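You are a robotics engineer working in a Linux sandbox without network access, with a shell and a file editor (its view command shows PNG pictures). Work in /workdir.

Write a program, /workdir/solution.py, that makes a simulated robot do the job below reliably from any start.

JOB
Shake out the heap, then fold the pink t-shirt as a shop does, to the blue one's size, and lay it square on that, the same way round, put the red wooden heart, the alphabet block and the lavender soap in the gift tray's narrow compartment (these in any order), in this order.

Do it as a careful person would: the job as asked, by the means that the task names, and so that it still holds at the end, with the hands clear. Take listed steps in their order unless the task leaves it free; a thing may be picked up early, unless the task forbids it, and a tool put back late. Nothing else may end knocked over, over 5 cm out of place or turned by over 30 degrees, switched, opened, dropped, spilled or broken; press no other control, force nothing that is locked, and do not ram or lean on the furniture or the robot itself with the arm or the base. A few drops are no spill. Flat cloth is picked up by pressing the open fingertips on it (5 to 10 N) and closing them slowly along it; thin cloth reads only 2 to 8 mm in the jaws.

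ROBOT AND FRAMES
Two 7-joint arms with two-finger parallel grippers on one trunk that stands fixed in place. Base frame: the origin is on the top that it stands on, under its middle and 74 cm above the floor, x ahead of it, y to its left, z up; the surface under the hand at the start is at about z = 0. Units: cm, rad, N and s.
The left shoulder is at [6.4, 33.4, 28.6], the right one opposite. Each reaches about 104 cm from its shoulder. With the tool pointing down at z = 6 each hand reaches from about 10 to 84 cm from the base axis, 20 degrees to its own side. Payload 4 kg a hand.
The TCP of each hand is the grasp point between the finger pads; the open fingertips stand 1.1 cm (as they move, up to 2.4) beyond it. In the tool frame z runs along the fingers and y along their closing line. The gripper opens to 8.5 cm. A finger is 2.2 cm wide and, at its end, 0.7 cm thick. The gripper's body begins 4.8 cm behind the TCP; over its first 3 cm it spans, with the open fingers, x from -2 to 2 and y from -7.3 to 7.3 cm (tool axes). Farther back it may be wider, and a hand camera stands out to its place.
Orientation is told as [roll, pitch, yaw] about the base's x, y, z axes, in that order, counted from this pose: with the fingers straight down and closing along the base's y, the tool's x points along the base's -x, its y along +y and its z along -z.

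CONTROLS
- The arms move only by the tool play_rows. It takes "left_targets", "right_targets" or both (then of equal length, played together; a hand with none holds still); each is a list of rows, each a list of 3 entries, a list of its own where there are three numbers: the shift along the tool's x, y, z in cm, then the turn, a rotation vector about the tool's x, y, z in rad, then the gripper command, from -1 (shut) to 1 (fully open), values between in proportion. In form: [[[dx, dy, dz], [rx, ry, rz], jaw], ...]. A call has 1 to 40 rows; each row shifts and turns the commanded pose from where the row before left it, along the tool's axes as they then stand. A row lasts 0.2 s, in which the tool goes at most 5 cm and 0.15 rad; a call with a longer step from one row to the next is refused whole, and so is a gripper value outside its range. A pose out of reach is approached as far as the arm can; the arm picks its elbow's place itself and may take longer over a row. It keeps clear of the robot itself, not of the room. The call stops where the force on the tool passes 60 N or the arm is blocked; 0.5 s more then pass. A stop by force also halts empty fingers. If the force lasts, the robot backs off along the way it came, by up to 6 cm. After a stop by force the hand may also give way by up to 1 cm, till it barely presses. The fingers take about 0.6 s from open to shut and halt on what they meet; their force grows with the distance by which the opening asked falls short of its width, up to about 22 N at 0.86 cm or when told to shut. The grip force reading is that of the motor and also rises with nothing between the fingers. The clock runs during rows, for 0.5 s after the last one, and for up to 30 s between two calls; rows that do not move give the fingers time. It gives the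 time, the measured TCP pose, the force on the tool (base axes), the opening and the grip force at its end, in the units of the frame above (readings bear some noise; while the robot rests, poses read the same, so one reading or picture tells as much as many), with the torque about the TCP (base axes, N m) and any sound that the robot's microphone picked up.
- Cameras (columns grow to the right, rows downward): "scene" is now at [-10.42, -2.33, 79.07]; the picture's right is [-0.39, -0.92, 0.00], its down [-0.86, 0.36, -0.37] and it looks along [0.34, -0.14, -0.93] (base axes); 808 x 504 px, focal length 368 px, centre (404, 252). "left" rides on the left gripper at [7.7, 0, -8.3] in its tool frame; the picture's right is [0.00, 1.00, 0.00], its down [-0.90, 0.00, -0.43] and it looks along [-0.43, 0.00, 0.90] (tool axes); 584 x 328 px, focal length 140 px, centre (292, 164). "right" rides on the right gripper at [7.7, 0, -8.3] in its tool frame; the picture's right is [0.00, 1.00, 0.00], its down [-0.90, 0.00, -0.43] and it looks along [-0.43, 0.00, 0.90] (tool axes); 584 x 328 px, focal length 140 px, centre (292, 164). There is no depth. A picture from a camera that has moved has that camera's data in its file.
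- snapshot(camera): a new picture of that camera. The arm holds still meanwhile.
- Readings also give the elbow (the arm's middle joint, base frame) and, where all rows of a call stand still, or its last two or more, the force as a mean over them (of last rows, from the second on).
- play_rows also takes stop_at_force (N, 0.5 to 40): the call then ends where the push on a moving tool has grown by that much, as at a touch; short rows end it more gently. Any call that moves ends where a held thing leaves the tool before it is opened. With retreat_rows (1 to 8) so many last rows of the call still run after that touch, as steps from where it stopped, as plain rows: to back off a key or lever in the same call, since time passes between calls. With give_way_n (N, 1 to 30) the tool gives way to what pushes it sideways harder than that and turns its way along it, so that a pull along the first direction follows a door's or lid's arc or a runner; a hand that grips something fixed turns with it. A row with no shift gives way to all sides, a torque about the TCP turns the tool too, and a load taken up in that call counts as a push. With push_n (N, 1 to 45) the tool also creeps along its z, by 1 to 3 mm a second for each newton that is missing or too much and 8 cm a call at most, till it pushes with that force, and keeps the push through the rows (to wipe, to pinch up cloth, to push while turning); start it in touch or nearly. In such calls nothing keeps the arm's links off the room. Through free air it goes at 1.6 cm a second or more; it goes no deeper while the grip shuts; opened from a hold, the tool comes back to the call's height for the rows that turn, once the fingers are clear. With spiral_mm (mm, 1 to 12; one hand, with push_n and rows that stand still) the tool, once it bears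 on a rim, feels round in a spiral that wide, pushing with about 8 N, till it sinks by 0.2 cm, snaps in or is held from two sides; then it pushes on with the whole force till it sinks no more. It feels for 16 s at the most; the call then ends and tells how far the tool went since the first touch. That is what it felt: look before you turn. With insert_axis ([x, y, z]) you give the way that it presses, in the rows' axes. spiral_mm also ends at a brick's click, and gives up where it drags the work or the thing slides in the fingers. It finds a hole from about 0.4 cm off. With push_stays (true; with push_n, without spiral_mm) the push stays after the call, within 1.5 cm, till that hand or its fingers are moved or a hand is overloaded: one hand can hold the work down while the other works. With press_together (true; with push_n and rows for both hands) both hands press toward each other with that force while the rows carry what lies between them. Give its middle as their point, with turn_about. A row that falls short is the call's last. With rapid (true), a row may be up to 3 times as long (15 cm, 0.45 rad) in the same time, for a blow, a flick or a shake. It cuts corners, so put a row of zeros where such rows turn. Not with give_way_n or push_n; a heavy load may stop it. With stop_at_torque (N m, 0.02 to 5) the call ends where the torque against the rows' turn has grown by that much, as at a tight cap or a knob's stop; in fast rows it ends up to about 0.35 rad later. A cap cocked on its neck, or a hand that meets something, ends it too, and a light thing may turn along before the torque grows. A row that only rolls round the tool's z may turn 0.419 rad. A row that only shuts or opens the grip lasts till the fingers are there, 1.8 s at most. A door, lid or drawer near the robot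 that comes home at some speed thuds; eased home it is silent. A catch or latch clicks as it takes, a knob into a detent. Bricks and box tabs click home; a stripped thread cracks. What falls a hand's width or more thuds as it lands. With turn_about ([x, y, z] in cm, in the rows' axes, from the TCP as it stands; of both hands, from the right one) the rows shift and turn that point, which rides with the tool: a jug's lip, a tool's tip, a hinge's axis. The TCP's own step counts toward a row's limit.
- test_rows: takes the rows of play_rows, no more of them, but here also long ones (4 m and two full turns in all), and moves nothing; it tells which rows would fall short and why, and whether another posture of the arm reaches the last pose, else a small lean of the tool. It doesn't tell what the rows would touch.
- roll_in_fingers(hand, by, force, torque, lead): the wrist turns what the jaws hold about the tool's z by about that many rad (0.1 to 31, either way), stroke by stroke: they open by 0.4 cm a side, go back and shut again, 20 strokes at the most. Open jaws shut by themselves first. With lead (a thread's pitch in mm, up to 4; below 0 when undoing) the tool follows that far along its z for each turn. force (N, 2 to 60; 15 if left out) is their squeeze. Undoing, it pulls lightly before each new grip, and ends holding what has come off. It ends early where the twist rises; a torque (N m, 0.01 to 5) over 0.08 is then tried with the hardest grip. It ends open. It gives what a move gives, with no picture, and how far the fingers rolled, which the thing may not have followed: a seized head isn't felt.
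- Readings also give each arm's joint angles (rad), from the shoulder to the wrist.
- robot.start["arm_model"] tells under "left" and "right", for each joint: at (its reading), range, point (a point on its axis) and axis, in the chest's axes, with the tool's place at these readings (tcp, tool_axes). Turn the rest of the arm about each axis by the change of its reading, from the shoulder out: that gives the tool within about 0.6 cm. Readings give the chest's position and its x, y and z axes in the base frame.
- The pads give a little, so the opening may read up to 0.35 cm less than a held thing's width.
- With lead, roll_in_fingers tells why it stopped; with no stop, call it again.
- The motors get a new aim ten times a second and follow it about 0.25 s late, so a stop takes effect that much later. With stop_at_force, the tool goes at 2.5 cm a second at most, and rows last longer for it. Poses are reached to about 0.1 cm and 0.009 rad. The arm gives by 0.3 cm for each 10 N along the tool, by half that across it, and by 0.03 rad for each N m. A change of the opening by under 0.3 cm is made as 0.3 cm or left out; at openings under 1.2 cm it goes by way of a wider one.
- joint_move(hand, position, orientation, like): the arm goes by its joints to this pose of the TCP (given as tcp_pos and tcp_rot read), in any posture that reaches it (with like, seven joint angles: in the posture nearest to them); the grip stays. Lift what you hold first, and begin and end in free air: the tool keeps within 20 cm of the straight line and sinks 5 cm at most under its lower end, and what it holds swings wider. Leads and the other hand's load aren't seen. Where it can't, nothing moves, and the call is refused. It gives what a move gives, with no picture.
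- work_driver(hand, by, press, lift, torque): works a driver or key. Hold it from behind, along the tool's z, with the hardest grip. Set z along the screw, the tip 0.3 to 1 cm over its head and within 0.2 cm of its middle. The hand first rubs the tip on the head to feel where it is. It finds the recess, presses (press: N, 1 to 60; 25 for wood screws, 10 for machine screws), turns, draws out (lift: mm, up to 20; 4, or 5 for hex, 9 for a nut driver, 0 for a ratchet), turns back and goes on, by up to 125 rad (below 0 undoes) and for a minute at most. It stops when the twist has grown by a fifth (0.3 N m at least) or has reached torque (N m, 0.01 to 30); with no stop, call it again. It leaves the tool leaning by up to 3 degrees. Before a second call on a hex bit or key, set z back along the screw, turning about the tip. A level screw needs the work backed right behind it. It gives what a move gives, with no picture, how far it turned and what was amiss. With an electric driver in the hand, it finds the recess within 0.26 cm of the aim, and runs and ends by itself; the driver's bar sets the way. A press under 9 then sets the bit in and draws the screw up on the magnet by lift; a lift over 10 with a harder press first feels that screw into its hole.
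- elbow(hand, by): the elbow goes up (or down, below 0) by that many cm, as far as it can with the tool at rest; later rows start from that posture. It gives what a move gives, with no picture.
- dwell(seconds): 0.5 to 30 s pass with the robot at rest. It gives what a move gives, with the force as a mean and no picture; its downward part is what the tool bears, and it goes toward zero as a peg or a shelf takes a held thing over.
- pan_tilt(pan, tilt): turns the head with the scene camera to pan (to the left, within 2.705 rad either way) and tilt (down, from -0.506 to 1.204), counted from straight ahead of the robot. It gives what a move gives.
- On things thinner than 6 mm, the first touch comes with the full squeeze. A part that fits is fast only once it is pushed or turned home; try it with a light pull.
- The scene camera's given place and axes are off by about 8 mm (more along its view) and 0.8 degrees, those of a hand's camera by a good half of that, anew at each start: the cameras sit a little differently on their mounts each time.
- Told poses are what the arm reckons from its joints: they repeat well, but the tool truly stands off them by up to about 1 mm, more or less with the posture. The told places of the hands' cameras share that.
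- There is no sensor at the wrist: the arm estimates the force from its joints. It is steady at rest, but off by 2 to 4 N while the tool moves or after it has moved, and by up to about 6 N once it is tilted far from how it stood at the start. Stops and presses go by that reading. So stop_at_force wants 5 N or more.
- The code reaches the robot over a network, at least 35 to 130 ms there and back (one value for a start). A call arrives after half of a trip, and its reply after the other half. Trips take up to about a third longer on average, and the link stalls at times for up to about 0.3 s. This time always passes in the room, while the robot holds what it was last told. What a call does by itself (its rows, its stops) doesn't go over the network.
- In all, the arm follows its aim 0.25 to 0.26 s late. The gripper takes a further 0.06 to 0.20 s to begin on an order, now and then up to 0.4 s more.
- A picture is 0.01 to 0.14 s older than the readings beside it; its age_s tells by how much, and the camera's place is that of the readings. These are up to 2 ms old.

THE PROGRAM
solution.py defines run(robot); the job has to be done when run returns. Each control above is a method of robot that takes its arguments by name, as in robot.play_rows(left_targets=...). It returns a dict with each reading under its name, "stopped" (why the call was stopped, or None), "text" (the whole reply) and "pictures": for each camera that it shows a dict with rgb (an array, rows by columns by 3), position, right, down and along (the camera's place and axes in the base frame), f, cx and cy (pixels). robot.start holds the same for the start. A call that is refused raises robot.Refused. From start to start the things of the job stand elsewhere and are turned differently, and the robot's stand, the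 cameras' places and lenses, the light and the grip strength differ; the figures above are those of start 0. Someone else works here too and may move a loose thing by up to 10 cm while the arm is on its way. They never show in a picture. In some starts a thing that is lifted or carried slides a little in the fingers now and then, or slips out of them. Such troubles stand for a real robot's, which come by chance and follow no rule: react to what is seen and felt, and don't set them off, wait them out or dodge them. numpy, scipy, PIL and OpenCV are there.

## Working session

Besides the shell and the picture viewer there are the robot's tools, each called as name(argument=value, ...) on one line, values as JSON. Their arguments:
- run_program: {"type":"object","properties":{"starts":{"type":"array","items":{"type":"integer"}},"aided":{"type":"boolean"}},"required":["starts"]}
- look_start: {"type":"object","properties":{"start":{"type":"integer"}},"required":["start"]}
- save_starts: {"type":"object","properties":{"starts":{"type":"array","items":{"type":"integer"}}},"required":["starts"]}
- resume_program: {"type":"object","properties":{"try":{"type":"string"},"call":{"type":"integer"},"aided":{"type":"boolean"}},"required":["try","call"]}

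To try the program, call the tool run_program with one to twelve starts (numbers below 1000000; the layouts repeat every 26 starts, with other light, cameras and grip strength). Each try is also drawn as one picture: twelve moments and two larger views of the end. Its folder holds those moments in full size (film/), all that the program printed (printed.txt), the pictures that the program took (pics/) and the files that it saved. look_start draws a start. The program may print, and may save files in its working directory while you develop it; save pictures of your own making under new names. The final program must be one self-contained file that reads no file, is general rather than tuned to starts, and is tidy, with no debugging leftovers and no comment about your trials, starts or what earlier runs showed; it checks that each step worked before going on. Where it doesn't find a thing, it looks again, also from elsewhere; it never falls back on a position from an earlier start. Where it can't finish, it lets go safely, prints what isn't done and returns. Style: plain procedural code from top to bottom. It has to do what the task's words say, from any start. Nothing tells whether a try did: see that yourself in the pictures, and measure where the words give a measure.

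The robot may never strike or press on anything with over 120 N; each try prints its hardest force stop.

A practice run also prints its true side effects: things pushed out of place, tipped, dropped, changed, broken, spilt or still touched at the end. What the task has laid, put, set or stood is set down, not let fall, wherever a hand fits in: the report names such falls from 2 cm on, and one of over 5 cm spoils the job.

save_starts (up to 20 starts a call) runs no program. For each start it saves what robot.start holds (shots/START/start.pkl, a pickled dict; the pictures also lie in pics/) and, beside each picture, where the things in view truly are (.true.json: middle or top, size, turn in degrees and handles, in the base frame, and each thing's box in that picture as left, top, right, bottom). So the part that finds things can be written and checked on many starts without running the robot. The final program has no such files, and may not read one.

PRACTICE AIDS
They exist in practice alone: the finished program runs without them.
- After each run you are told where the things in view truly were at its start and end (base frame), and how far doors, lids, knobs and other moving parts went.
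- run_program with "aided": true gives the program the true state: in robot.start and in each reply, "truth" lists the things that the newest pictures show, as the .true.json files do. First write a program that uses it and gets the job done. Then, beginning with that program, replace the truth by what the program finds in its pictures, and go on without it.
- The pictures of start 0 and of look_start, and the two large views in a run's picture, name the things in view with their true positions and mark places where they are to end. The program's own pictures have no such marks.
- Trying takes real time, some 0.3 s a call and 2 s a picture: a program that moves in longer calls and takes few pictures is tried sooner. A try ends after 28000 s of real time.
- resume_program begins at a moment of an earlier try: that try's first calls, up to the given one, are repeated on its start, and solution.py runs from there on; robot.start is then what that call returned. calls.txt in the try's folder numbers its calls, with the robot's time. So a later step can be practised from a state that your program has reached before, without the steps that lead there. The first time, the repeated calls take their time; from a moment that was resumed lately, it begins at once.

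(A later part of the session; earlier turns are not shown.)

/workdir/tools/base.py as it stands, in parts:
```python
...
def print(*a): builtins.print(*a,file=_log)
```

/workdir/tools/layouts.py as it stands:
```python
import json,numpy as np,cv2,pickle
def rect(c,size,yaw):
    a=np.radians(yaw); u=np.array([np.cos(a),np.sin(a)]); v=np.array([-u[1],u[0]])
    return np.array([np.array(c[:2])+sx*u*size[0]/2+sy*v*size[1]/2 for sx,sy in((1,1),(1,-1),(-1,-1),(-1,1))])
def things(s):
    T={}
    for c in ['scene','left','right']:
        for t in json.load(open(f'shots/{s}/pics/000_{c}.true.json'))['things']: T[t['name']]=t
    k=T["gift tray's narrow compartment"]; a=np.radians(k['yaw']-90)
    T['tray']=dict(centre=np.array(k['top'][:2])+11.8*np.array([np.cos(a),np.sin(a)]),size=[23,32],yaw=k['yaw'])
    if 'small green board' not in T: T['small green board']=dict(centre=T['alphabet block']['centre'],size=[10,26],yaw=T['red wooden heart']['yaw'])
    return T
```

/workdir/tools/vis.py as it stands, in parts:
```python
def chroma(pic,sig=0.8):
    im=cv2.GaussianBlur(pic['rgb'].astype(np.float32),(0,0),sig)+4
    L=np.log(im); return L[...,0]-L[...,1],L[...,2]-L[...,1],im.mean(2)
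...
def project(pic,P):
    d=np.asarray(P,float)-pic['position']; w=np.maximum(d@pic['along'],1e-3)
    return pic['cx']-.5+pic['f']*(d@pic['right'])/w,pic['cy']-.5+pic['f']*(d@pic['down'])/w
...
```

```bash
cd /workdir
cat > /tmp/a.py <<'E'
exec(open('tools/base.py').read()); exec(open('tools/vis.py').read()); exec(open('tools/layouts.py').read())
np.set_printoptions(precision=2,suppress=True,linewidth=200)
from collections import defaultdict
D=defaultdict(list); ims=[]
for s in range(26):
    st=pickle.load(open(f'shots/{s}/start.pkl','rb')); T=things(s); k=T["gift tray's narrow compartment"]; an=np.radians(k['yaw']-90); v=np.array([np.cos(an),np.sin(an)])
    for c,p in st['pictures'].items():
        a,b,V=chroma(p); X,Y=np.meshgrid(np.arange(14,50,1.),np.arange(-40,40,1.)); u,w=project(p,np.dstack([X,Y,X*0])); ok=(u>0)&(u<a.shape[1]-1)&(w>0)&(w<a.shape[0]-1)
        if ok.sum()<200: continue
        F=np.dstack([a,b,np.log(V)]); S_=F[w[ok].astype(int),u[ok].astype(int)]; S_=S_[S_[:,2]>3.8]; ref=np.median(S_,0); D['table'].append([ref[0]+ref[1],ref[0]-ref[1],ref[2]])
        seen={t['name'] for t in json.load(open(f'shots/{s}/pics/000_{c}.true.json'))['things']}
        for n,t in T.items():
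            if n not in seen: continue
            P=np.array(t.get('centre',t.get('top')),float)
            if 'foot_top_z' in t: P[2]=t['foot_top_z'][1]
            if 'board' in n: an2=np.radians(t['yaw']); P[:2]+=3.7*np.array([np.cos(an2),np.sin(an2)])
            u,w=project(p,P)
            if 2<u<a.shape[1]-3 and 2<w<a.shape[0]-3:
                g=np.median(F[int(w)-1:int(w)+3,int(u)-1:int(u)+3].reshape(-1,3),0)-ref; D[n].append([g[0]+g[1],g[0]-g[1],g[2]])
for n,v in D.items():
    v=np.array(v); print(n[:22].ljust(22),len(v),*[np.percentile(v[:,i],[3,20,50,80,97]) for i in range(3)])
E
python /tmp/a.py
```

```text
table                  78 [-0.11 -0.08 -0.06 -0.04 -0.03] [0.25 0.33 0.37 0.42 0.46] [4.83 4.95 5.04 5.14 5.28]
pink baby t-shirt      64 [0.09 0.34 0.37 0.39 0.41] [-0.3  -0.1  -0.03  0.02  0.23] [-0.77 -0.27 -0.12  0.01  0.14]
red wooden heart       77 [0.33 0.69 0.76 0.83 0.87] [0.1  0.23 0.28 0.32 0.4 ] [-0.33 -0.24 -0.18 -0.13 -0.07]
gift tray's narrow com 52 [0.02 0.03 0.05 0.06 0.06] [-0.28 -0.25 -0.23 -0.2  -0.18] [0.19 0.25 0.3  0.36 0.4 ]
alphabet block         77 [-0.08 -0.03  0.01  0.03  0.05] [-0.28 -0.17 -0.09 -0.03  0.04] [-0.07  0.02  0.11  0.2   0.33]
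lavender soap          77 [0.04 0.07 0.09 0.13 0.41] [-0.35 -0.31 -0.25 -0.21 -0.16] [-0.33  0.22  0.3   0.35  0.39]
small green board      74 [-0.26 -0.24 -0.23 -0.07  0.02] [-0.38 -0.34 -0.3  -0.12 -0.02] [-0.58 -0.47 -0.39 -0.07  0.22]
folded blue baby t-shi 15 [0.05 0.05 0.06 0.07 0.08] [-0.56 -0.5  -0.49 -0.47 -0.46] [0.   0.01 0.03 0.07 0.14]
folded yellow baby t-s 12 [0.04 0.05 0.06 0.07 0.08] [-0.56 -0.51 -0.5  -0.48 -0.46] [-0.07 -0.    0.02  0.04  0.15]
white gift tray        10 [0.05 0.05 0.06 0.08 0.08] [-0.52 -0.52 -0.51 -0.47 -0.46] [-0.08 -0.06 -0.05 -0.02  0.05]
```

```bash
cd /workdir; mkdir -p src; cat > src/a_head.py <<'E'
"""Shake out the pink t-shirt, fold it, lay it on the blue one and fill the tray's narrow compartment.

Lengths are in cm and angles in rad, in the base frame. A frame on the table is (x, y, heading);
within it a point is (to the right, ahead). A shirt's frame has its origin in the middle of the
hem and heads toward the collar.
"""
import itertools

import cv2
import numpy as np
from scipy import ndimage
from scipy.spatial.distance import cdist
from scipy.spatial.transform import Rotation

SIDE = {"left": 1, "right": -1}
OTHER = {"left": "right", "right": "left"}
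SHOULDER = {side: np.array([6.0, 33.0 * sign, 28.6]) for side, sign in SIDE.items()}
UPPER_ARM, FOREARM, HAND = 42.1, 31.4, 33.35  # the hand counts from the wrist to the shut fingertips
TIP = 2.4                                     # shut fingertips beyond the TCP
OPEN = 8.5
UP = np.array([0.0, 0.0, 1.0])
FINGERS_DOWN = np.diag([-1.0, 1.0, -1.0])

now = {}  # the robot, its last readings, the hands' aims and what is known of the table


class Trouble(Exception):
    """A step did not go as it should."""


# ---------------------------------------------------------------- geometry

def unit(v):
    v = np.asarray(v, float)
    return v / max(np.linalg.norm(v), 1e-9)


def wrap(angle, period=2 * np.pi):
    return (angle + period / 2) % period - period / 2


def bearing(v):
    return np.arctan2(v[1], v[0])


def ahead(heading):
    return np.array([np.cos(heading), np.sin(heading)])


def across(heading):
    return np.array([np.sin(heading), -np.cos(heading)])


def from_frame(points, frame):
    return frame[:2] + np.asarray(points, float) @ [across(frame[2]), ahead(frame[2])]


def to_frame(points, frame):
    return (np.asarray(points, float) - frame[:2]) @ np.c_[across(frame[2]), ahead(frame[2])]


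E
cat > src/b_move.py <<'E'
# ---------------------------------------------------------------- moving the hands
# A hand's aim is [x, y, z of the fingertips, yaw, lean x, lean y, opening]. At yaw pi the jaws close
# along y and the camera is on the far side; the lean is the way, and the angle, that the wrist tilts.

def call(name, **arguments):
    reply = getattr(now["robot"], name)(**arguments)
    if "left_tcp_pos" in reply:
        now["reading"] = reply
    return reply


def reading(side, name):
    return np.array(now["reading"][side + "_" + name])


def measured_pose(side):
    turn = Rotation.from_euler("xyz", reading(side, "tcp_rot")).as_matrix()
    return reading(side, "tcp_pos"), turn @ FINGERS_DOWN


def fingertips(side):
    position, axes = measured_pose(side)
    return position + TIP * axes[:, 2]


def jaw(opening):
    return float(np.clip(2 * opening / OPEN - 1, -1, 1))


def wrist_way(lean):
    angle = np.linalg.norm(lean)
    return np.r_[unit(lean) * np.sin(angle), np.cos(angle)]


def natural_yaw(side, wrist):
    return np.pi + bearing(wrist - SHOULDER[side])


def reachable_axes(side, aim, outward=0.0):
    """Tool axes for an aim, leaned and turned back as far as the arm's joints need it."""
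    tip, lean = aim[:3], aim[4:6] + [0, SIDE[side] * outward]
    for _ in range(3):
        arm = tip + HAND * wrist_way(lean) - SHOULDER[side]
        nearest = np.interp(arm[2], [8, 25], [26.5, 35])
        missing = np.sqrt(max(nearest ** 2 - arm[1] ** 2, 0)) - arm[0]
        lean = lean + [max(missing, 0) / HAND, 0]
    way, back = wrist_way(lean), SHOULDER[side] - tip
    length, back = np.linalg.norm(back), unit(back)
    least = min((length ** 2 + HAND ** 2 - 70.0 ** 2) / (2 * length * HAND), 1.0)
    if way @ back < least:
        way = back * least + unit(way - back * (way @ back)) * np.sqrt(1 - least ** 2)
    natural = natural_yaw(side, tip + HAND * way)
    yaw = np.clip(aim[3], natural - 2.8, natural + 2.8)
    tilt = unit(np.cross(UP, way)) * np.arccos(np.clip(way[2], -1, 1))
    return (Rotation.from_rotvec(tilt) * Rotation.from_rotvec(UP * yaw)).as_matrix() @ FINGERS_DOWN


def arm_spheres(side, aim, axes):
    """Middles and radii of spheres that cover an arm, with some room to spare."""
    tip, (x, y, z) = aim[:3], axes.T
    shoulder, wrist = SHOULDER[side], tip - HAND * z
    span, line = np.linalg.norm(wrist - shoulder), unit(wrist - shoulder)
    along = min((UPPER_ARM ** 2 - FOREARM ** 2 + span ** 2) / (2 * span), UPPER_ARM)
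    elbow = shoulder + line * along + unit(UP - line * line[2]) * np.sqrt(UPPER_ARM ** 2 - along ** 2)
    knuckle = y * (aim[6] / 3 + 3)
    links = [(shoulder - 25 * UP, shoulder, 7.0), (shoulder, elbow, 7.0), (elbow, wrist, 6.3),
             (wrist, tip - 17 * z, 5.6), (tip - 17 * z, tip - 9 * z, 4.6),
             (tip - 7 * z - knuckle, tip - 7 * z + knuckle, 2.0), (tip - 11 * z, tip - 11 * z + 7.7 * x, 2.6)]
    return np.vstack([np.linspace(a, b, 9) for a, b, _ in links]), np.repeat([r for _, _, r in links], 9)


def clear_axes(aims, moving):
    """Tool axes for both hands, the moving ones leaned apart till the arms clear each other.

    Also gives the lean that this took and the overlap that is left."""
    best = None
    for outward in np.arange(0, 0.61, 0.04):
        axes = {side: reachable_axes(side, aims[side], outward * (side in moving)) for side in SIDE}
        (a, a_radii), (b, b_radii) = (arm_spheres(side, aims[side], axes[side]) for side in SIDE)
        overlap = max(0.0, -(cdist(a, b) - a_radii[:, None] - b_radii).min())
        if best is None or overlap < best[2] - 0.02:
            best = axes, outward, overlap
        if overlap == 0:
            break
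    return best


def to(xy=None, z=None, yaw=None, lean=None, opening=None, rows=1):
    """A waypoint; what is left out stays as it is."""
    x, y = (None, None) if xy is None else xy
    lean_x, lean_y = (None, None) if lean is None else lean
    return np.array([x, y, z, yaw, lean_x, lean_y, opening], float), rows


def rows_between(start, end, opening, count):
    turn = Rotation.from_matrix(start[1].T @ end[1]).as_rotvec() / count
    rows = []
    for k in range(count):
        axes = start[1] @ Rotation.from_rotvec(turn * k).as_matrix()
        rows.append([(axes.T @ (end[0] - start[0]) / count).tolist(), turn.tolist(), jaw(opening)])
    return rows


def move(paths, step=4.5, **options):
    """Play waypoints for one hand or for both together; raises Trouble unless they arrive."""
    aims = now["aim"]
    poses = {side: measured_pose(side) for side in paths}
    rows = {side: [] for side in paths}
    for waypoints in zip(*paths.values()):
        starts = {side: aims[side] for side in paths}
        ends = {side: np.where(np.isnan(w), aims[side], w) for side, (w, _) in zip(paths, waypoints)}
        count = max([least for _, least in waypoints]
                    + [np.linalg.norm((ends[s] - starts[s])[:3]) / step * 1.04 for s in paths]
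                    + [np.linalg.norm((ends[s] - starts[s])[3:6]) / 0.135 for s in paths])
        for share in np.linspace(0, 1, int(np.ceil(count)) + 1)[1:]:
            aims.update({side: starts[side] + share * (ends[side] - starts[side]) for side in paths})
            axes = clear_axes(aims, paths)[0]
            nexts = {side: (aims[side][:3] - TIP * axes[side][:, 2], axes[side]) for side in paths}
            parts = max(max(np.linalg.norm(nexts[s][0] - poses[s][0]) / (step * 1.05), 0.5,
                            Rotation.from_matrix(poses[s][1].T @ axes[s]).magnitude() / 0.148) for s in paths)
            for side in paths:
                rows[side] += rows_between(poses[side], nexts[side], aims[side][6], int(np.ceil(parts)))
            poses = nexts
    stopped = None
    for first in range(0, len(rows[side]), 40):
        stopped = call("play_rows", **{s + "_targets": rows[s][first:first + 40] for s in paths}, **options)["stopped"]
        if stopped:
            break
    short = max(np.linalg.norm(fingertips(side) - aims[side][:3]) for side in paths)
    if stopped or short > 2.0:
        for side in paths:
            aims[side][:3] = fingertips(side)
        if "stop_at_force" not in options:
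            raise Trouble(stopped or "a hand fell short by %.0f cm" % short)
    return stopped


def move_both(waypoints, **options):
    return move({side: waypoints for side in SIDE}, **options)


def take_posture():
    """Bring both arms into their working posture, high over the table with the elbows up."""
    waiting = ["right", "left", "right"]
    for side in waiting:
        aim = np.array([44.0, 30.0 * SIDE[side], 38.0, np.pi, 0, 0, OPEN])
        if np.linalg.norm(fingertips(side) - aim[:3]) > 0.5 or side not in now["aim"]:
            try:
                call("joint_move", hand=side, position=(aim[:3] + TIP * UP).tolist(), orientation=[0, 0, np.pi],
                     like=[0.08, 0.2, 0, 1.3, 0, 1.6, -0.08])
            except now["robot"].Refused:
                continue
        now["aim"][side] = aim
    if len(now["aim"]) < 2:
        raise Trouble("an arm does not reach its working posture")
    move_both([to(opening=OPEN)])


E
cat > src/dbg.py <<'E'
import os, pickle, time, builtins, sys
np.set_printoptions(precision=1, suppress=True, linewidth=220)
_log = open('log.txt', 'w', buffering=1) if 'runs' in os.getcwd() else sys.stdout
def log(*a):
    builtins.print("[%d %.0f]" % (now.get('n', 0), now['reading']['clock'] if 'reading' in now else 0), *[round(float(x), 2) if isinstance(x, (float, np.floating)) else x for x in a], file=_log)
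_call = call
def call(name, **kw):
    now['n'] = now.get('n', 0) + 1
    r = _call(name, **kw)
    for t in r.get('truth') or []:
        now.setdefault('truth', {})[t['name']] = t
    if r.get('stopped') and 'stop_at_force' not in kw: log('STOP', r['stopped'])
    return r
def true(name):
    return next((t for n, t in now.get('truth', {}).items() if name in n), None)
def keep(tag, *things):
    pickle.dump((things, now.get('truth'), now.get('tint')), open("s%03d_%s.pkl" % (now['n'], tag), 'wb'))
def hands(tag):
    log(tag, *["%s:%s F%s o%s g%s" % (s[0], fingertips(s), reading(s, 'contact_force'), reading(s, 'opening'), reading(s, 'gripper_force')) for s in SIDE])
E
cat > /tmp/run.py <<'E'
def run(robot):
    now.update(robot=robot, reading=robot.start, aim={})
    snap=lambda c:call('snapshot',camera=c)['pictures'][c]
    take_posture(); hands('posture'); log(reading('left','joint angles'),reading('right','joint angles'))
    call('pan_tilt',pan=0,tilt=1.0)
    keep('survey',*[snap(c) for c in ('left','right','scene')])
    k=true('compartment'); b=np.array(true('block')['centre'][:2]); c=np.array(k['top'][:2])+ahead(np.radians(k['yaw']-90))*12
    move({'left':[to(c+[2,0],24)]}); keep('tray',snap('left'))
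    move({'left':[to([44,38],24)],'right':[to(b+[-2,0],16)]}); keep('board',snap('right')); hands('end')
E
cat src/{a_head,b_move,dbg}.py /tmp/run.py > solution.py; python -c "import solution"
```

```text
(no output)
```

run_program(starts=[0,2,4,6,8,10,13,14,15,16,17,21], aided=true)

```text
start 0: the program ran to its end; ended at 22 s after 11 calls; force stops 0; side effects: none; picture: runs/015_start0/film.png
truly, at the start (base frame, cm): pink baby t-shirt middle [16.9, -55.7, 3.4], its own corners (two of the hem, then the upper outer ends) [[21.4, -51.5, 0.2], [18.5, -53.4, 0.2], [8.5, -51.1, 0.6], [21.1, -64.6, 0.1]], the middle of its top edge [9.2, -60.6, 0.8], 23% lying open; red wooden heart middle [50.1, -32.4, 1.7], turned 88.0 degrees; gift tray's narrow compartment top [23.6, 22.1, 0.5], turned 91.0 degrees; alphabet block middle [42.4, -32.2, 2.6], turned 94.0 degrees; lavender soap middle [34.8, -32.0, 1.9], turned 83.0 degrees; small green board middle [42.4, -32.2, 0.4], turned 88.0 degrees; folded blue baby t-shirt middle [39.7, 22.6, 3.5], turned 92.0 degrees
truly, at the end (base frame, cm): pink baby t-shirt middle [16.9, -55.7, 3.4], its own corners (two of the hem, then the upper outer ends) [[21.4, -51.5, 0.2], [18.5, -53.4, 0.2], [8.5, -51.1, 0.6], [21.1, -64.6, 0.1]], the middle of its top edge [9.2, -60.6, 0.8], 23% lying open; red wooden heart middle [50.1, -32.4, 1.7], turned 88.0 degrees; gift tray's narrow compartment top [23.6, 22.1, 0.5], turned 91.0 degrees; alphabet block middle [42.4, -32.2, 2.6], turned 94.0 degrees; lavender soap middle [34.8, -32.0, 1.9], turned 83.0 degrees; small green board middle [42.4, -32.2, 0.4], turned 88.0 degrees; folded blue baby t-shirt middle [39.7, 22.6, 3.5], turned 92.0 degrees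; folded yellow baby t-shirt middle [39.1, 22.5, 1.5], turned 91.0 degrees; white gift tray middle [35.4, 22.3, 1.3], turned 91.0 degrees; rose-print napkin middle [21.0, 52.3, 1.8], its own corners [[24.1, 45.5, 0.1], [33.5, 54.9, 0.3], [10.0, 55.1, 0.1], [13.5, 44.7, 0.2]], 27% lying open

start 2: the program ran to its end; ended at 23 s after 11 calls; force stops 0; side effects: none; picture: runs/015_start2/film.png
truly, at the start (base frame, cm): pink baby t-shirt middle [28.6, -57.6, 3.4], its own corners (two of the hem, then the upper outer ends) [[34.3, -55.6, 0.2], [30.9, -56.2, 0.2], [22.6, -50.2, 0.6], [29.0, -67.5, 0.1]], the middle of its top edge [19.6, -59.1, 0.8], 23% lying open; red wooden heart middle [19.4, -37.3, 1.7], turned -84.0 degrees; gift tray's narrow compartment top [27.0, 14.0, 0.5], turned 104.0 degrees; alphabet block middle [27.1, -36.6, 2.6], turned -78.0 degrees; lavender soap middle [34.7, -35.8, 1.9], turned -89.0 degrees; folded blue baby t-shirt middle [42.6, 18.0, 3.5], turned 104.0 degrees; folded yellow baby t-shirt middle [42.1, 17.3, 1.5], turned 103.0 degrees; white gift tray middle [38.5, 16.8, 1.3], turned 104.0 degrees
truly, at the end (base frame, cm): pink baby t-shirt middle [28.6, -57.6, 3.4], its own corners (two of the hem, then the upper outer ends) [[34.3, -55.6, 0.2], [30.9, -56.2, 0.2], [22.6, -50.2, 0.6], [29.0, -67.5, 0.1]], the middle of its top edge [19.6, -59.1, 0.8], 23% lying open; red wooden heart middle [19.4, -37.3, 1.7], turned -84.0 degrees; gift tray's narrow compartment top [27.0, 14.0, 0.5], turned 104.0 degrees; alphabet block middle [27.1, -36.6, 2.6], turned -78.0 degrees; lavender soap middle [34.7, -35.8, 1.9], turned -89.0 degrees; small green board middle [27.1, -36.6, 0.4], turned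 -84.0 degrees; folded blue baby t-shirt middle [42.6, 18.0, 3.5], turned 104.0 degrees; folded yellow baby t-shirt middle [42.1, 17.3, 1.5], turned 103.0 degrees; white gift tray middle [38.5, 16.8, 1.3], turned 104.0 degrees; rose-print napkin middle [21.0, 52.3, 1.8], its own corners [[24.1, 45.5, 0.1], [33.5, 54.9, 0.3], [10.0, 55.1, 0.1], [13.5, 44.7, 0.2]], 27% lying open

start 4: the program ran to its end; ended at 22 s after 11 calls; force stops 0; side effects: none; picture: runs/015_start4/film.png
truly, at the start (base frame, cm): pink baby t-shirt middle [18.7, -47.8, 3.4], its own corners (two of the hem, then the upper outer ends) [[23.8, -44.4, 0.2], [20.7, -45.9, 0.2], [11.2, -42.0, 0.6], [21.5, -57.3, 0.1]], the middle of its top edge [10.4, -51.5, 0.8], 23% lying open; red wooden heart middle [30.0, -33.1, 1.7], turned -15.0 degrees; gift tray's narrow compartment top [27.2, 39.5, 0.5], turned 80.0 degrees; alphabet block middle [32.0, -25.6, 2.6], turned -9.0 degrees; lavender soap middle [33.9, -18.2, 1.9], turned -20.0 degrees; small green board middle [32.0, -25.6, 0.4], turned -15.0 degrees
truly, at the end (base frame, cm): pink baby t-shirt middle [18.7, -47.8, 3.4], its own corners (two of the hem, then the upper outer ends) [[23.8, -44.4, 0.2], [20.7, -45.9, 0.2], [11.2, -42.0, 0.6], [21.5, -57.3, 0.1]], the middle of its top edge [10.4, -51.5, 0.8], 23% lying open; red wooden heart middle [30.0, -33.1, 1.7], turned -15.0 degrees; gift tray's narrow compartment top [27.2, 39.5, 0.5], turned 80.0 degrees; alphabet block middle [32.0, -25.6, 2.6], turned -9.0 degrees; lavender soap middle [33.9, -18.2, 1.9], turned -20.0 degrees; small green board middle [32.0, -25.6, 0.4], turned -15.0 degrees; folded blue baby t-shirt middle [43.1, 37.0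, 3.5], turned 81.0 degrees; folded yellow baby t-shirt middle [42.8, 37.8, 1.5], turned 80.0 degrees; white gift tray middle [38.9, 37.5, 1.3], turned 80.0 degrees; rose-print napkin middle [21.0, 62.3, 1.8], its own corners [[24.1, 55.5, 0.1], [33.5, 64.9, 0.3], [10.0, 65.1, 0.1], [13.5, 54.7, 0.2]], 27% lying open

start 6: the program ran to its end; ended at 22 s after 11 calls; force stops 0; side effects: none; picture: runs/015_start6/film.png
truly, at the start (base frame, cm): pink baby t-shirt middle [16.3, -46.7, 3.4], its own corners (two of the hem, then the upper outer ends) [[20.5, -42.2, 0.2], [17.8, -44.3, 0.2], [7.7, -42.7, 0.6], [21.2, -55.3, 0.1]], the middle of its top edge [9.0, -52.1, 0.8], 23% lying open; red wooden heart middle [43.0, -26.1, 1.7], turned -161.0 degrees; gift tray's narrow compartment top [22.8, 32.6, 0.5], turned 98.0 degrees; alphabet block middle [45.5, -33.4, 2.6], turned -155.0 degrees; lavender soap middle [48.0, -40.6, 1.9], turned -166.0 degrees; small green board middle [45.5, -33.4, 0.4], turned -161.0 degrees
truly, at the end (base frame, cm): pink baby t-shirt middle [16.3, -46.7, 3.4], its own corners (two of the hem, then the upper outer ends) [[20.5, -42.2, 0.2], [17.8, -44.3, 0.2], [7.7, -42.7, 0.6], [21.2, -55.3, 0.1]], the middle of its top edge [9.0, -52.1, 0.8], 23% lying open; red wooden heart middle [43.0, -26.1, 1.7], turned -161.0 degrees; gift tray's narrow compartment top [22.8, 32.6, 0.5], turned 98.0 degrees; alphabet block middle [45.5, -33.4, 2.6], turned -155.0 degrees; lavender soap middle [48.0, -40.6, 1.9], turned -166.0 degrees; small green board middle [45.5, -33.4, 0.4], turned -161.0 degrees; folded blue baby t-shirt middle [38.7, 35.0, 3.5], turned 98.0 degrees; folded yellow baby t-shirt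 middle [38.2, 34.4, 1.5], turned 98.0 degrees; white gift tray middle [34.5, 34.2, 1.3], turned 98.0 degrees; rose-print napkin middle [21.0, 62.3, 1.8], its own corners [[24.1, 55.5, 0.1], [33.5, 64.9, 0.3], [10.0, 65.1, 0.1], [13.5, 54.7, 0.2]], 27% lying open

start 8: the program ran to its end; ended at 24 s after 11 calls; force stops 0; side effects: none; picture: runs/015_start8/film.png
truly, at the start (base frame, cm): pink baby t-shirt middle [19.3, -21.9, 3.4], its own corners (two of the hem, then the upper outer ends) [[24.2, -18.2, 0.2], [21.1, -19.8, 0.2], [11.4, -16.4, 0.6], [22.6, -31.1, 0.1]], the middle of its top edge [11.1, -25.9, 0.8], 24% lying open; red wooden heart middle [47.0, -15.8, 1.7], turned 19.0 degrees; gift tray's narrow compartment top [26.7, 53.0, 0.5], turned 82.0 degrees; alphabet block middle [44.4, -8.5, 2.6], turned 25.0 degrees; lavender soap middle [41.9, -1.3, 1.9], turned 14.0 degrees; small green board middle [44.4, -8.5, 0.4], turned 19.0 degrees; folded blue baby t-shirt middle [42.7, 50.9, 3.5], turned 82.0 degrees; folded yellow baby t-shirt middle [42.3, 51.6, 1.5], turned 82.0 degrees
truly, at the end (base frame, cm): pink baby t-shirt middle [19.3, -21.9, 3.4], its own corners (two of the hem, then the upper outer ends) [[24.2, -18.2, 0.2], [21.1, -19.8, 0.2], [11.4, -16.4, 0.6], [22.6, -31.1, 0.1]], the middle of its top edge [11.1, -25.9, 0.8], 24% lying open; red wooden heart middle [47.0, -15.8, 1.7], turned 19.0 degrees; gift tray's narrow compartment top [26.7, 53.0, 0.5], turned 82.0 degrees; alphabet block middle [44.4, -8.5, 2.6], turned 25.0 degrees; lavender soap middle [41.9, -1.3, 1.9], turned 14.0 degrees; small green board middle [44.4, -8.5, 0.4], turned 19.0 degrees; folded blue baby t-shirt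 middle [42.7, 50.9, 3.5], turned 82.0 degrees; folded yellow baby t-shirt middle [42.3, 51.6, 1.5], turned 82.0 degrees; white gift tray middle [38.4, 51.4, 1.3], turned 82.0 degrees

start 10: the program ran to its end; ended at 22 s after 11 calls; force stops 0; side effects: none; picture: runs/015_start10/film.png
truly, at the start (base frame, cm): pink baby t-shirt middle [28.3, -46.7, 3.4], its own corners (two of the hem, then the upper outer ends) [[33.6, -43.7, 0.2], [30.4, -44.9, 0.2], [21.2, -40.3, 0.6], [30.3, -56.4, 0.1]], the middle of its top edge [19.7, -49.7, 0.8], 23% lying open; red wooden heart middle [33.8, -18.1, 1.7], turned 138.0 degrees; gift tray's narrow compartment top [22.1, 30.0, 0.5], turned 81.0 degrees; alphabet block middle [28.6, -23.8, 2.6], turned 144.0 degrees; lavender soap middle [23.5, -29.5, 1.9], turned 133.0 degrees; small green board middle [28.6, -23.8, 0.4], turned 138.0 degrees
truly, at the end (base frame, cm): pink baby t-shirt middle [28.3, -46.7, 3.4], its own corners (two of the hem, then the upper outer ends) [[33.6, -43.7, 0.2], [30.4, -44.9, 0.2], [21.2, -40.3, 0.6], [30.3, -56.4, 0.1]], the middle of its top edge [19.7, -49.7, 0.8], 23% lying open; red wooden heart middle [33.8, -18.1, 1.7], turned 138.0 degrees; gift tray's narrow compartment top [22.1, 30.0, 0.5], turned 81.0 degrees; alphabet block middle [28.6, -23.8, 2.6], turned 144.0 degrees; lavender soap middle [23.5, -29.5, 1.9], turned 133.0 degrees; small green board middle [28.6, -23.8, 0.4], turned 138.0 degrees; folded blue baby t-shirt middle [38.0, 27.7, 3.5], turned 81.0 degrees; folded yellow baby t-shirt middle [37.6, 28.4, 1.5], turned 81.0 degrees; white gift tray middle [33.7, 28.2, 1.3], turned 81.0 degrees; rose-print napkin middle [21.0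, 62.3, 1.8], its own corners [[24.1, 55.5, 0.1], [33.5, 64.9, 0.3], [10.0, 65.1, 0.1], [13.5, 54.7, 0.2]], 27% lying open

start 13: the program ran to its end; ended at 23 s after 11 calls; force stops 0; side effects: none; picture: runs/015_start13/film.png
truly, at the start (base frame, cm): pink baby t-shirt middle [23.9, -51.8, 3.4], its own corners (two of the hem, then the upper outer ends) [[29.7, -49.7, 0.2], [26.3, -50.4, 0.2], [17.9, -44.4, 0.6], [24.5, -61.7, 0.1]], the middle of its top edge [15.0, -53.4, 0.8], 23% lying open; red wooden heart middle [36.0, -25.7, 1.7], turned -162.0 degrees; gift tray's narrow compartment top [26.8, 16.3, 0.5], turned 97.0 degrees; alphabet block middle [38.4, -33.1, 2.6], turned -156.0 degrees; lavender soap middle [40.8, -40.3, 1.9], turned -167.0 degrees; small green board middle [38.4, -33.1, 0.4], turned -162.0 degrees; folded blue baby t-shirt middle [42.7, 18.4, 3.5], turned 97.0 degrees; folded yellow baby t-shirt middle [42.1, 17.9, 1.5], turned 97.0 degrees; white gift tray middle [38.5, 17.7, 1.3], turned 97.0 degrees
truly, at the end (base frame, cm): pink baby t-shirt middle [23.9, -51.8, 3.4], its own corners (two of the hem, then the upper outer ends) [[29.7, -49.7, 0.2], [26.3, -50.4, 0.2], [17.9, -44.4, 0.6], [24.5, -61.7, 0.1]], the middle of its top edge [15.0, -53.4, 0.8], 23% lying open; red wooden heart middle [36.0, -25.7, 1.7], turned -162.0 degrees; gift tray's narrow compartment top [26.8, 16.3, 0.5], turned 97.0 degrees; alphabet block middle [38.4, -33.1, 2.6], turned -156.0 degrees; lavender soap middle [40.8, -40.3, 1.9], turned -167.0 degrees; small green board middle [38.4, -33.1, 0.4], turned -162.0 degrees; folded blue baby t-shirt middle [42.7, 18.4, 3.5], turned 97.0 degrees; folded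 yellow baby t-shirt middle [42.1, 17.9, 1.5], turned 97.0 degrees; white gift tray middle [38.5, 17.7, 1.3], turned 97.0 degrees; rose-print napkin middle [21.0, 52.3, 1.8], its own corners [[24.1, 45.5, 0.1], [33.5, 54.9, 0.3], [10.0, 55.1, 0.1], [13.5, 44.7, 0.2]], 27% lying open

start 14: the program ran to its end; ended at 23 s after 11 calls; force stops 0; side effects: none; picture: runs/015_start14/film.png
truly, at the start (base frame, cm): pink baby t-shirt middle [28.0, -30.2, 3.4], its own corners (two of the hem, then the upper outer ends) [[33.1, -26.7, 0.2], [29.9, -28.1, 0.2], [20.4, -24.4, 0.6], [30.9, -39.5, 0.1]], the middle of its top edge [19.7, -33.9, 0.8], 23% lying open; red wooden heart middle [34.6, -9.9, 1.7], turned 98.0 degrees; gift tray's narrow compartment top [26.3, 48.5, 0.5], turned 112.0 degrees; alphabet block middle [26.9, -10.9, 2.6], turned 104.0 degrees; lavender soap middle [19.4, -11.9, 1.9], turned 93.0 degrees; small green board middle [26.9, -10.9, 0.4], turned 98.0 degrees
truly, at the end (base frame, cm): pink baby t-shirt middle [28.0, -30.2, 3.4], its own corners (two of the hem, then the upper outer ends) [[33.1, -26.7, 0.2], [29.9, -28.1, 0.2], [20.4, -24.4, 0.6], [30.9, -39.5, 0.1]], the middle of its top edge [19.7, -33.9, 0.8], 23% lying open; red wooden heart middle [34.6, -9.9, 1.7], turned 98.0 degrees; gift tray's narrow compartment top [26.3, 48.5, 0.5], turned 112.0 degrees; alphabet block middle [26.9, -10.9, 2.6], turned 104.0 degrees; lavender soap middle [19.4, -11.9, 1.9], turned 93.0 degrees; small green board middle [26.9, -10.9, 0.4], turned 98.0 degrees; folded blue baby t-shirt middle [41.2, 54.6, 3.5], turned 112.0 degrees; folded yellow baby t-shirt middle [40.9, 53.9, 1.5], turned 111.0 degrees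; white gift tray middle [37.3, 52.8, 1.3], turned 112.0 degrees

start 15: the program ran to its end; ended at 26 s after 11 calls; force stops 0; side effects: none; picture: runs/015_start15/film.png
truly, at the start (base frame, cm): pink baby t-shirt middle [29.4, -29.3, 3.4], its own corners (two of the hem, then the upper outer ends) [[34.4, -25.7, 0.2], [31.3, -27.2, 0.2], [21.6, -23.7, 0.6], [32.5, -38.6, 0.1]], the middle of its top edge [21.2, -33.2, 0.8], 24% lying open; red wooden heart middle [44.7, -0.1, 1.7], turned 89.0 degrees; gift tray's narrow compartment top [25.1, 59.3, 0.5], turned 84.0 degrees; alphabet block middle [36.9, 0.0, 2.6], turned 95.0 degrees; lavender soap middle [29.3, 0.1, 1.9], turned 84.0 degrees; small green board middle [36.9, 0.0, 0.4], turned 89.0 degrees
truly, at the end (base frame, cm): pink baby t-shirt middle [29.4, -29.3, 3.4], its own corners (two of the hem, then the upper outer ends) [[34.4, -25.7, 0.2], [31.3, -27.2, 0.2], [21.6, -23.7, 0.6], [32.5, -38.6, 0.1]], the middle of its top edge [21.2, -33.2, 0.8], 24% lying open; red wooden heart middle [44.7, -0.1, 1.7], turned 89.0 degrees; gift tray's narrow compartment top [25.1, 59.3, 0.5], turned 84.0 degrees; alphabet block middle [36.9, 0.0, 2.6], turned 95.0 degrees; lavender soap middle [29.3, 0.1, 1.9], turned 84.0 degrees; small green board middle [36.9, 0.0, 0.4], turned 89.0 degrees; folded blue baby t-shirt middle [41.1, 57.8, 3.5], turned 85.0 degrees; folded yellow baby t-shirt middle [40.7, 58.3, 1.5], turned 84.0 degrees; white gift tray middle [36.8, 58.1, 1.3], turned 84.0 degrees

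start 16: the program ran to its end; ended at 21 s after 11 calls; force stops 0; side effects: none; picture: runs/015_start16/film.png
truly, at the start (base frame, cm): pink baby t-shirt middle [15.8, -45.4, 3.4], its own corners (two of the hem, then the upper outer ends) [[18.8, -40.1, 0.2], [16.6, -42.8, 0.2], [6.4, -43.7, 0.6], [22.6, -52.5, 0.1]], the middle of its top edge [10.0, -52.5, 0.8], 23% lying open; red wooden heart middle [47.0, -26.1, 1.7], turned 55.0 degrees; gift tray's narrow compartment top [26.0, 23.9, 0.5], turned 98.0 degrees; alphabet block middle [40.7, -21.7, 2.6], turned 61.0 degrees; lavender soap middle [34.4, -17.3, 1.9], turned 50.0 degrees; small green board middle [40.7, -21.7, 0.4], turned 55.0 degrees; folded blue baby t-shirt middle [42.0, 26.2, 3.5], turned 98.0 degrees; folded yellow baby t-shirt middle [41.4, 25.6, 1.5], turned 97.0 degrees; white gift tray middle [37.7, 25.5, 1.3], turned 98.0 degrees
truly, at the end (base frame, cm): pink baby t-shirt middle [15.8, -45.4, 3.4], its own corners (two of the hem, then the upper outer ends) [[18.8, -40.1, 0.2], [16.6, -42.8, 0.2], [6.4, -43.7, 0.6], [22.6, -52.5, 0.1]], the middle of its top edge [10.0, -52.5, 0.8], 23% lying open; red wooden heart middle [47.0, -26.1, 1.7], turned 55.0 degrees; gift tray's narrow compartment top [26.0, 23.9, 0.5], turned 98.0 degrees; alphabet block middle [40.7, -21.7, 2.6], turned 61.0 degrees; lavender soap middle [34.4, -17.3, 1.9], turned 50.0 degrees; small green board middle [40.7, -21.7, 0.4], turned 55.0 degrees; folded blue baby t-shirt middle [42.0, 26.2, 3.5], turned 98.0 degrees; folded yellow baby t-shirt middle [41.4, 25.6, 1.5], turned 97.0 degrees; white gift tray middle [37.7, 25.5, 1.3], turned 98.0 degrees; rose-print napkin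 middle [21.0, 62.3, 1.8], its own corners [[24.1, 55.5, 0.1], [33.5, 64.9, 0.3], [10.0, 65.1, 0.1], [13.5, 54.7, 0.2]], 27% lying open

start 17: the program ran to its end; ended at 22 s after 11 calls; force stops 0; side effects: none; picture: runs/015_start17/film.png
truly, at the start (base frame, cm): pink baby t-shirt middle [34.6, 5.7, 3.4], its own corners (two of the hem, then the upper outer ends) [[30.7, 10.4, 0.2], [32.4, 7.4, 0.2], [29.5, -2.3, 0.6], [43.6, 9.4, 0.1]], the middle of its top edge [38.9, -2.3, 0.8], 23% lying open; red wooden heart middle [40.9, -12.0, 1.7], turned 120.0 degrees; gift tray's narrow compartment top [23.9, 33.2, 0.5], turned 107.0 degrees; alphabet block middle [34.2, -15.9, 2.6], turned 126.0 degrees; lavender soap middle [27.6, -19.7, 1.9], turned 115.0 degrees; small green board middle [34.2, -15.9, 0.4], turned 120.0 degrees
truly, at the end (base frame, cm): pink baby t-shirt middle [34.6, 5.7, 3.4], its own corners (two of the hem, then the upper outer ends) [[30.7, 10.4, 0.2], [32.4, 7.4, 0.2], [29.5, -2.3, 0.6], [43.6, 9.4, 0.1]], the middle of its top edge [38.9, -2.3, 0.8], 23% lying open; red wooden heart middle [40.9, -12.0, 1.7], turned 120.0 degrees; gift tray's narrow compartment top [23.9, 33.2, 0.5], turned 107.0 degrees; alphabet block middle [34.2, -15.9, 2.6], turned 126.0 degrees; lavender soap middle [27.6, -19.7, 1.9], turned 115.0 degrees; small green board middle [34.2, -15.9, 0.4], turned 120.0 degrees; folded blue baby t-shirt middle [39.3, 38.1, 3.5], turned 107.0 degrees; folded yellow baby t-shirt middle [38.8, 37.4, 1.5], turned 106.0 degrees; white gift tray middle [35.2, 36.6, 1.3], turned 107.0 degrees

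start 21: the program ran to its end; ended at 23 s after 11 calls; force stops 0; side effects: none; picture: runs/015_start21/film.png
truly, at the start (base frame, cm): pink baby t-shirt middle [16.8, -55.9, 3.4], its own corners (two of the hem, then the upper outer ends) [[22.7, -54.1, 0.2], [19.3, -54.6, 0.2], [11.2, -48.2, 0.6], [16.8, -65.8, 0.1]], the middle of its top edge [7.7, -57.0, 0.8], 23% lying open; red wooden heart middle [30.1, -25.3, 1.7], turned -126.0 degrees; gift tray's narrow compartment top [21.2, 20.9, 0.5], turned 85.0 degrees; alphabet block middle [36.4, -29.8, 2.6], turned -120.0 degrees; lavender soap middle [42.6, -34.2, 1.9], turned -131.0 degrees; small green board middle [36.4, -29.8, 0.4], turned -126.0 degrees; folded blue baby t-shirt middle [37.3, 19.8, 3.5], turned 86.0 degrees; folded yellow baby t-shirt middle [36.9, 20.2, 1.5], turned 85.0 degrees; white gift tray middle [33.0, 20.0, 1.3], turned 85.0 degrees
truly, at the end (base frame, cm): pink baby t-shirt middle [16.8, -55.9, 3.4], its own corners (two of the hem, then the upper outer ends) [[22.7, -54.1, 0.2], [19.3, -54.6, 0.2], [11.2, -48.2, 0.6], [16.8, -65.8, 0.1]], the middle of its top edge [7.7, -57.0, 0.8], 23% lying open; red wooden heart middle [30.1, -25.3, 1.7], turned -126.0 degrees; gift tray's narrow compartment top [21.2, 20.9, 0.5], turned 85.0 degrees; alphabet block middle [36.4, -29.8, 2.6], turned -120.0 degrees; lavender soap middle [42.6, -34.2, 1.9], turned -131.0 degrees; small green board middle [36.4, -29.8, 0.4], turned -126.0 degrees; folded blue baby t-shirt middle [37.3, 19.8, 3.5], turned 86.0 degrees; folded yellow baby t-shirt middle [36.9, 20.2, 1.5], turned 85.0 degrees; white gift tray middle [33.0, 20.0, 1.3], turned 85.0 degrees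; rose-print napkin middle [21.0, 52.3, 1.8], its own corners [[24.1, 45.5, 0.1], [33.5, 54.9, 0.3], [10.0, 55.1, 0.1], [13.5, 44.7, 0.2]], 27% lying open
```

```bash
cd /workdir
cat runs/015_start15/log.txt | cut -c1-200; python - <<'E'
import pickle,cv2,numpy as np,glob
R=[]
for s in (0,15):
    r=[]
    for f in sorted(glob.glob(f'/workdir/runs/015_start{s}/s*.pkl')):
        r+=[cv2.resize(p['rgb'],(438,246),interpolation=cv2.INTER_AREA) for p in pickle.load(open(f,'rb'))[0] if p['rgb'].shape[0]<400]
    R.append(np.hstack(r))
cv2.imwrite('/workdir/out/m.png',np.vstack(R)[:,:,::-1])
E
```

```text
[3 18] posture l:[44.1 30.  38. ] F[ 1.5  2.9 -1.5] o8.51 g0.0 r:[ 44.  -30.   37.9] F[-0.3  0.4  1.2] o8.51 g0.0
[3 18] [ 0.   0.2 -0.1  1.4  0.   1.6 -0.1] [-0.   0.2 -0.1  1.4  0.   1.6 -0.1]
[11 26] end l:[44.  38.1 23.9] F[-1.5  0.7 -0.1] o8.51 g0.1 r:[34.9  0.  16. ] F[-1.4 -0.9  0.7] o8.51 g0.2
```

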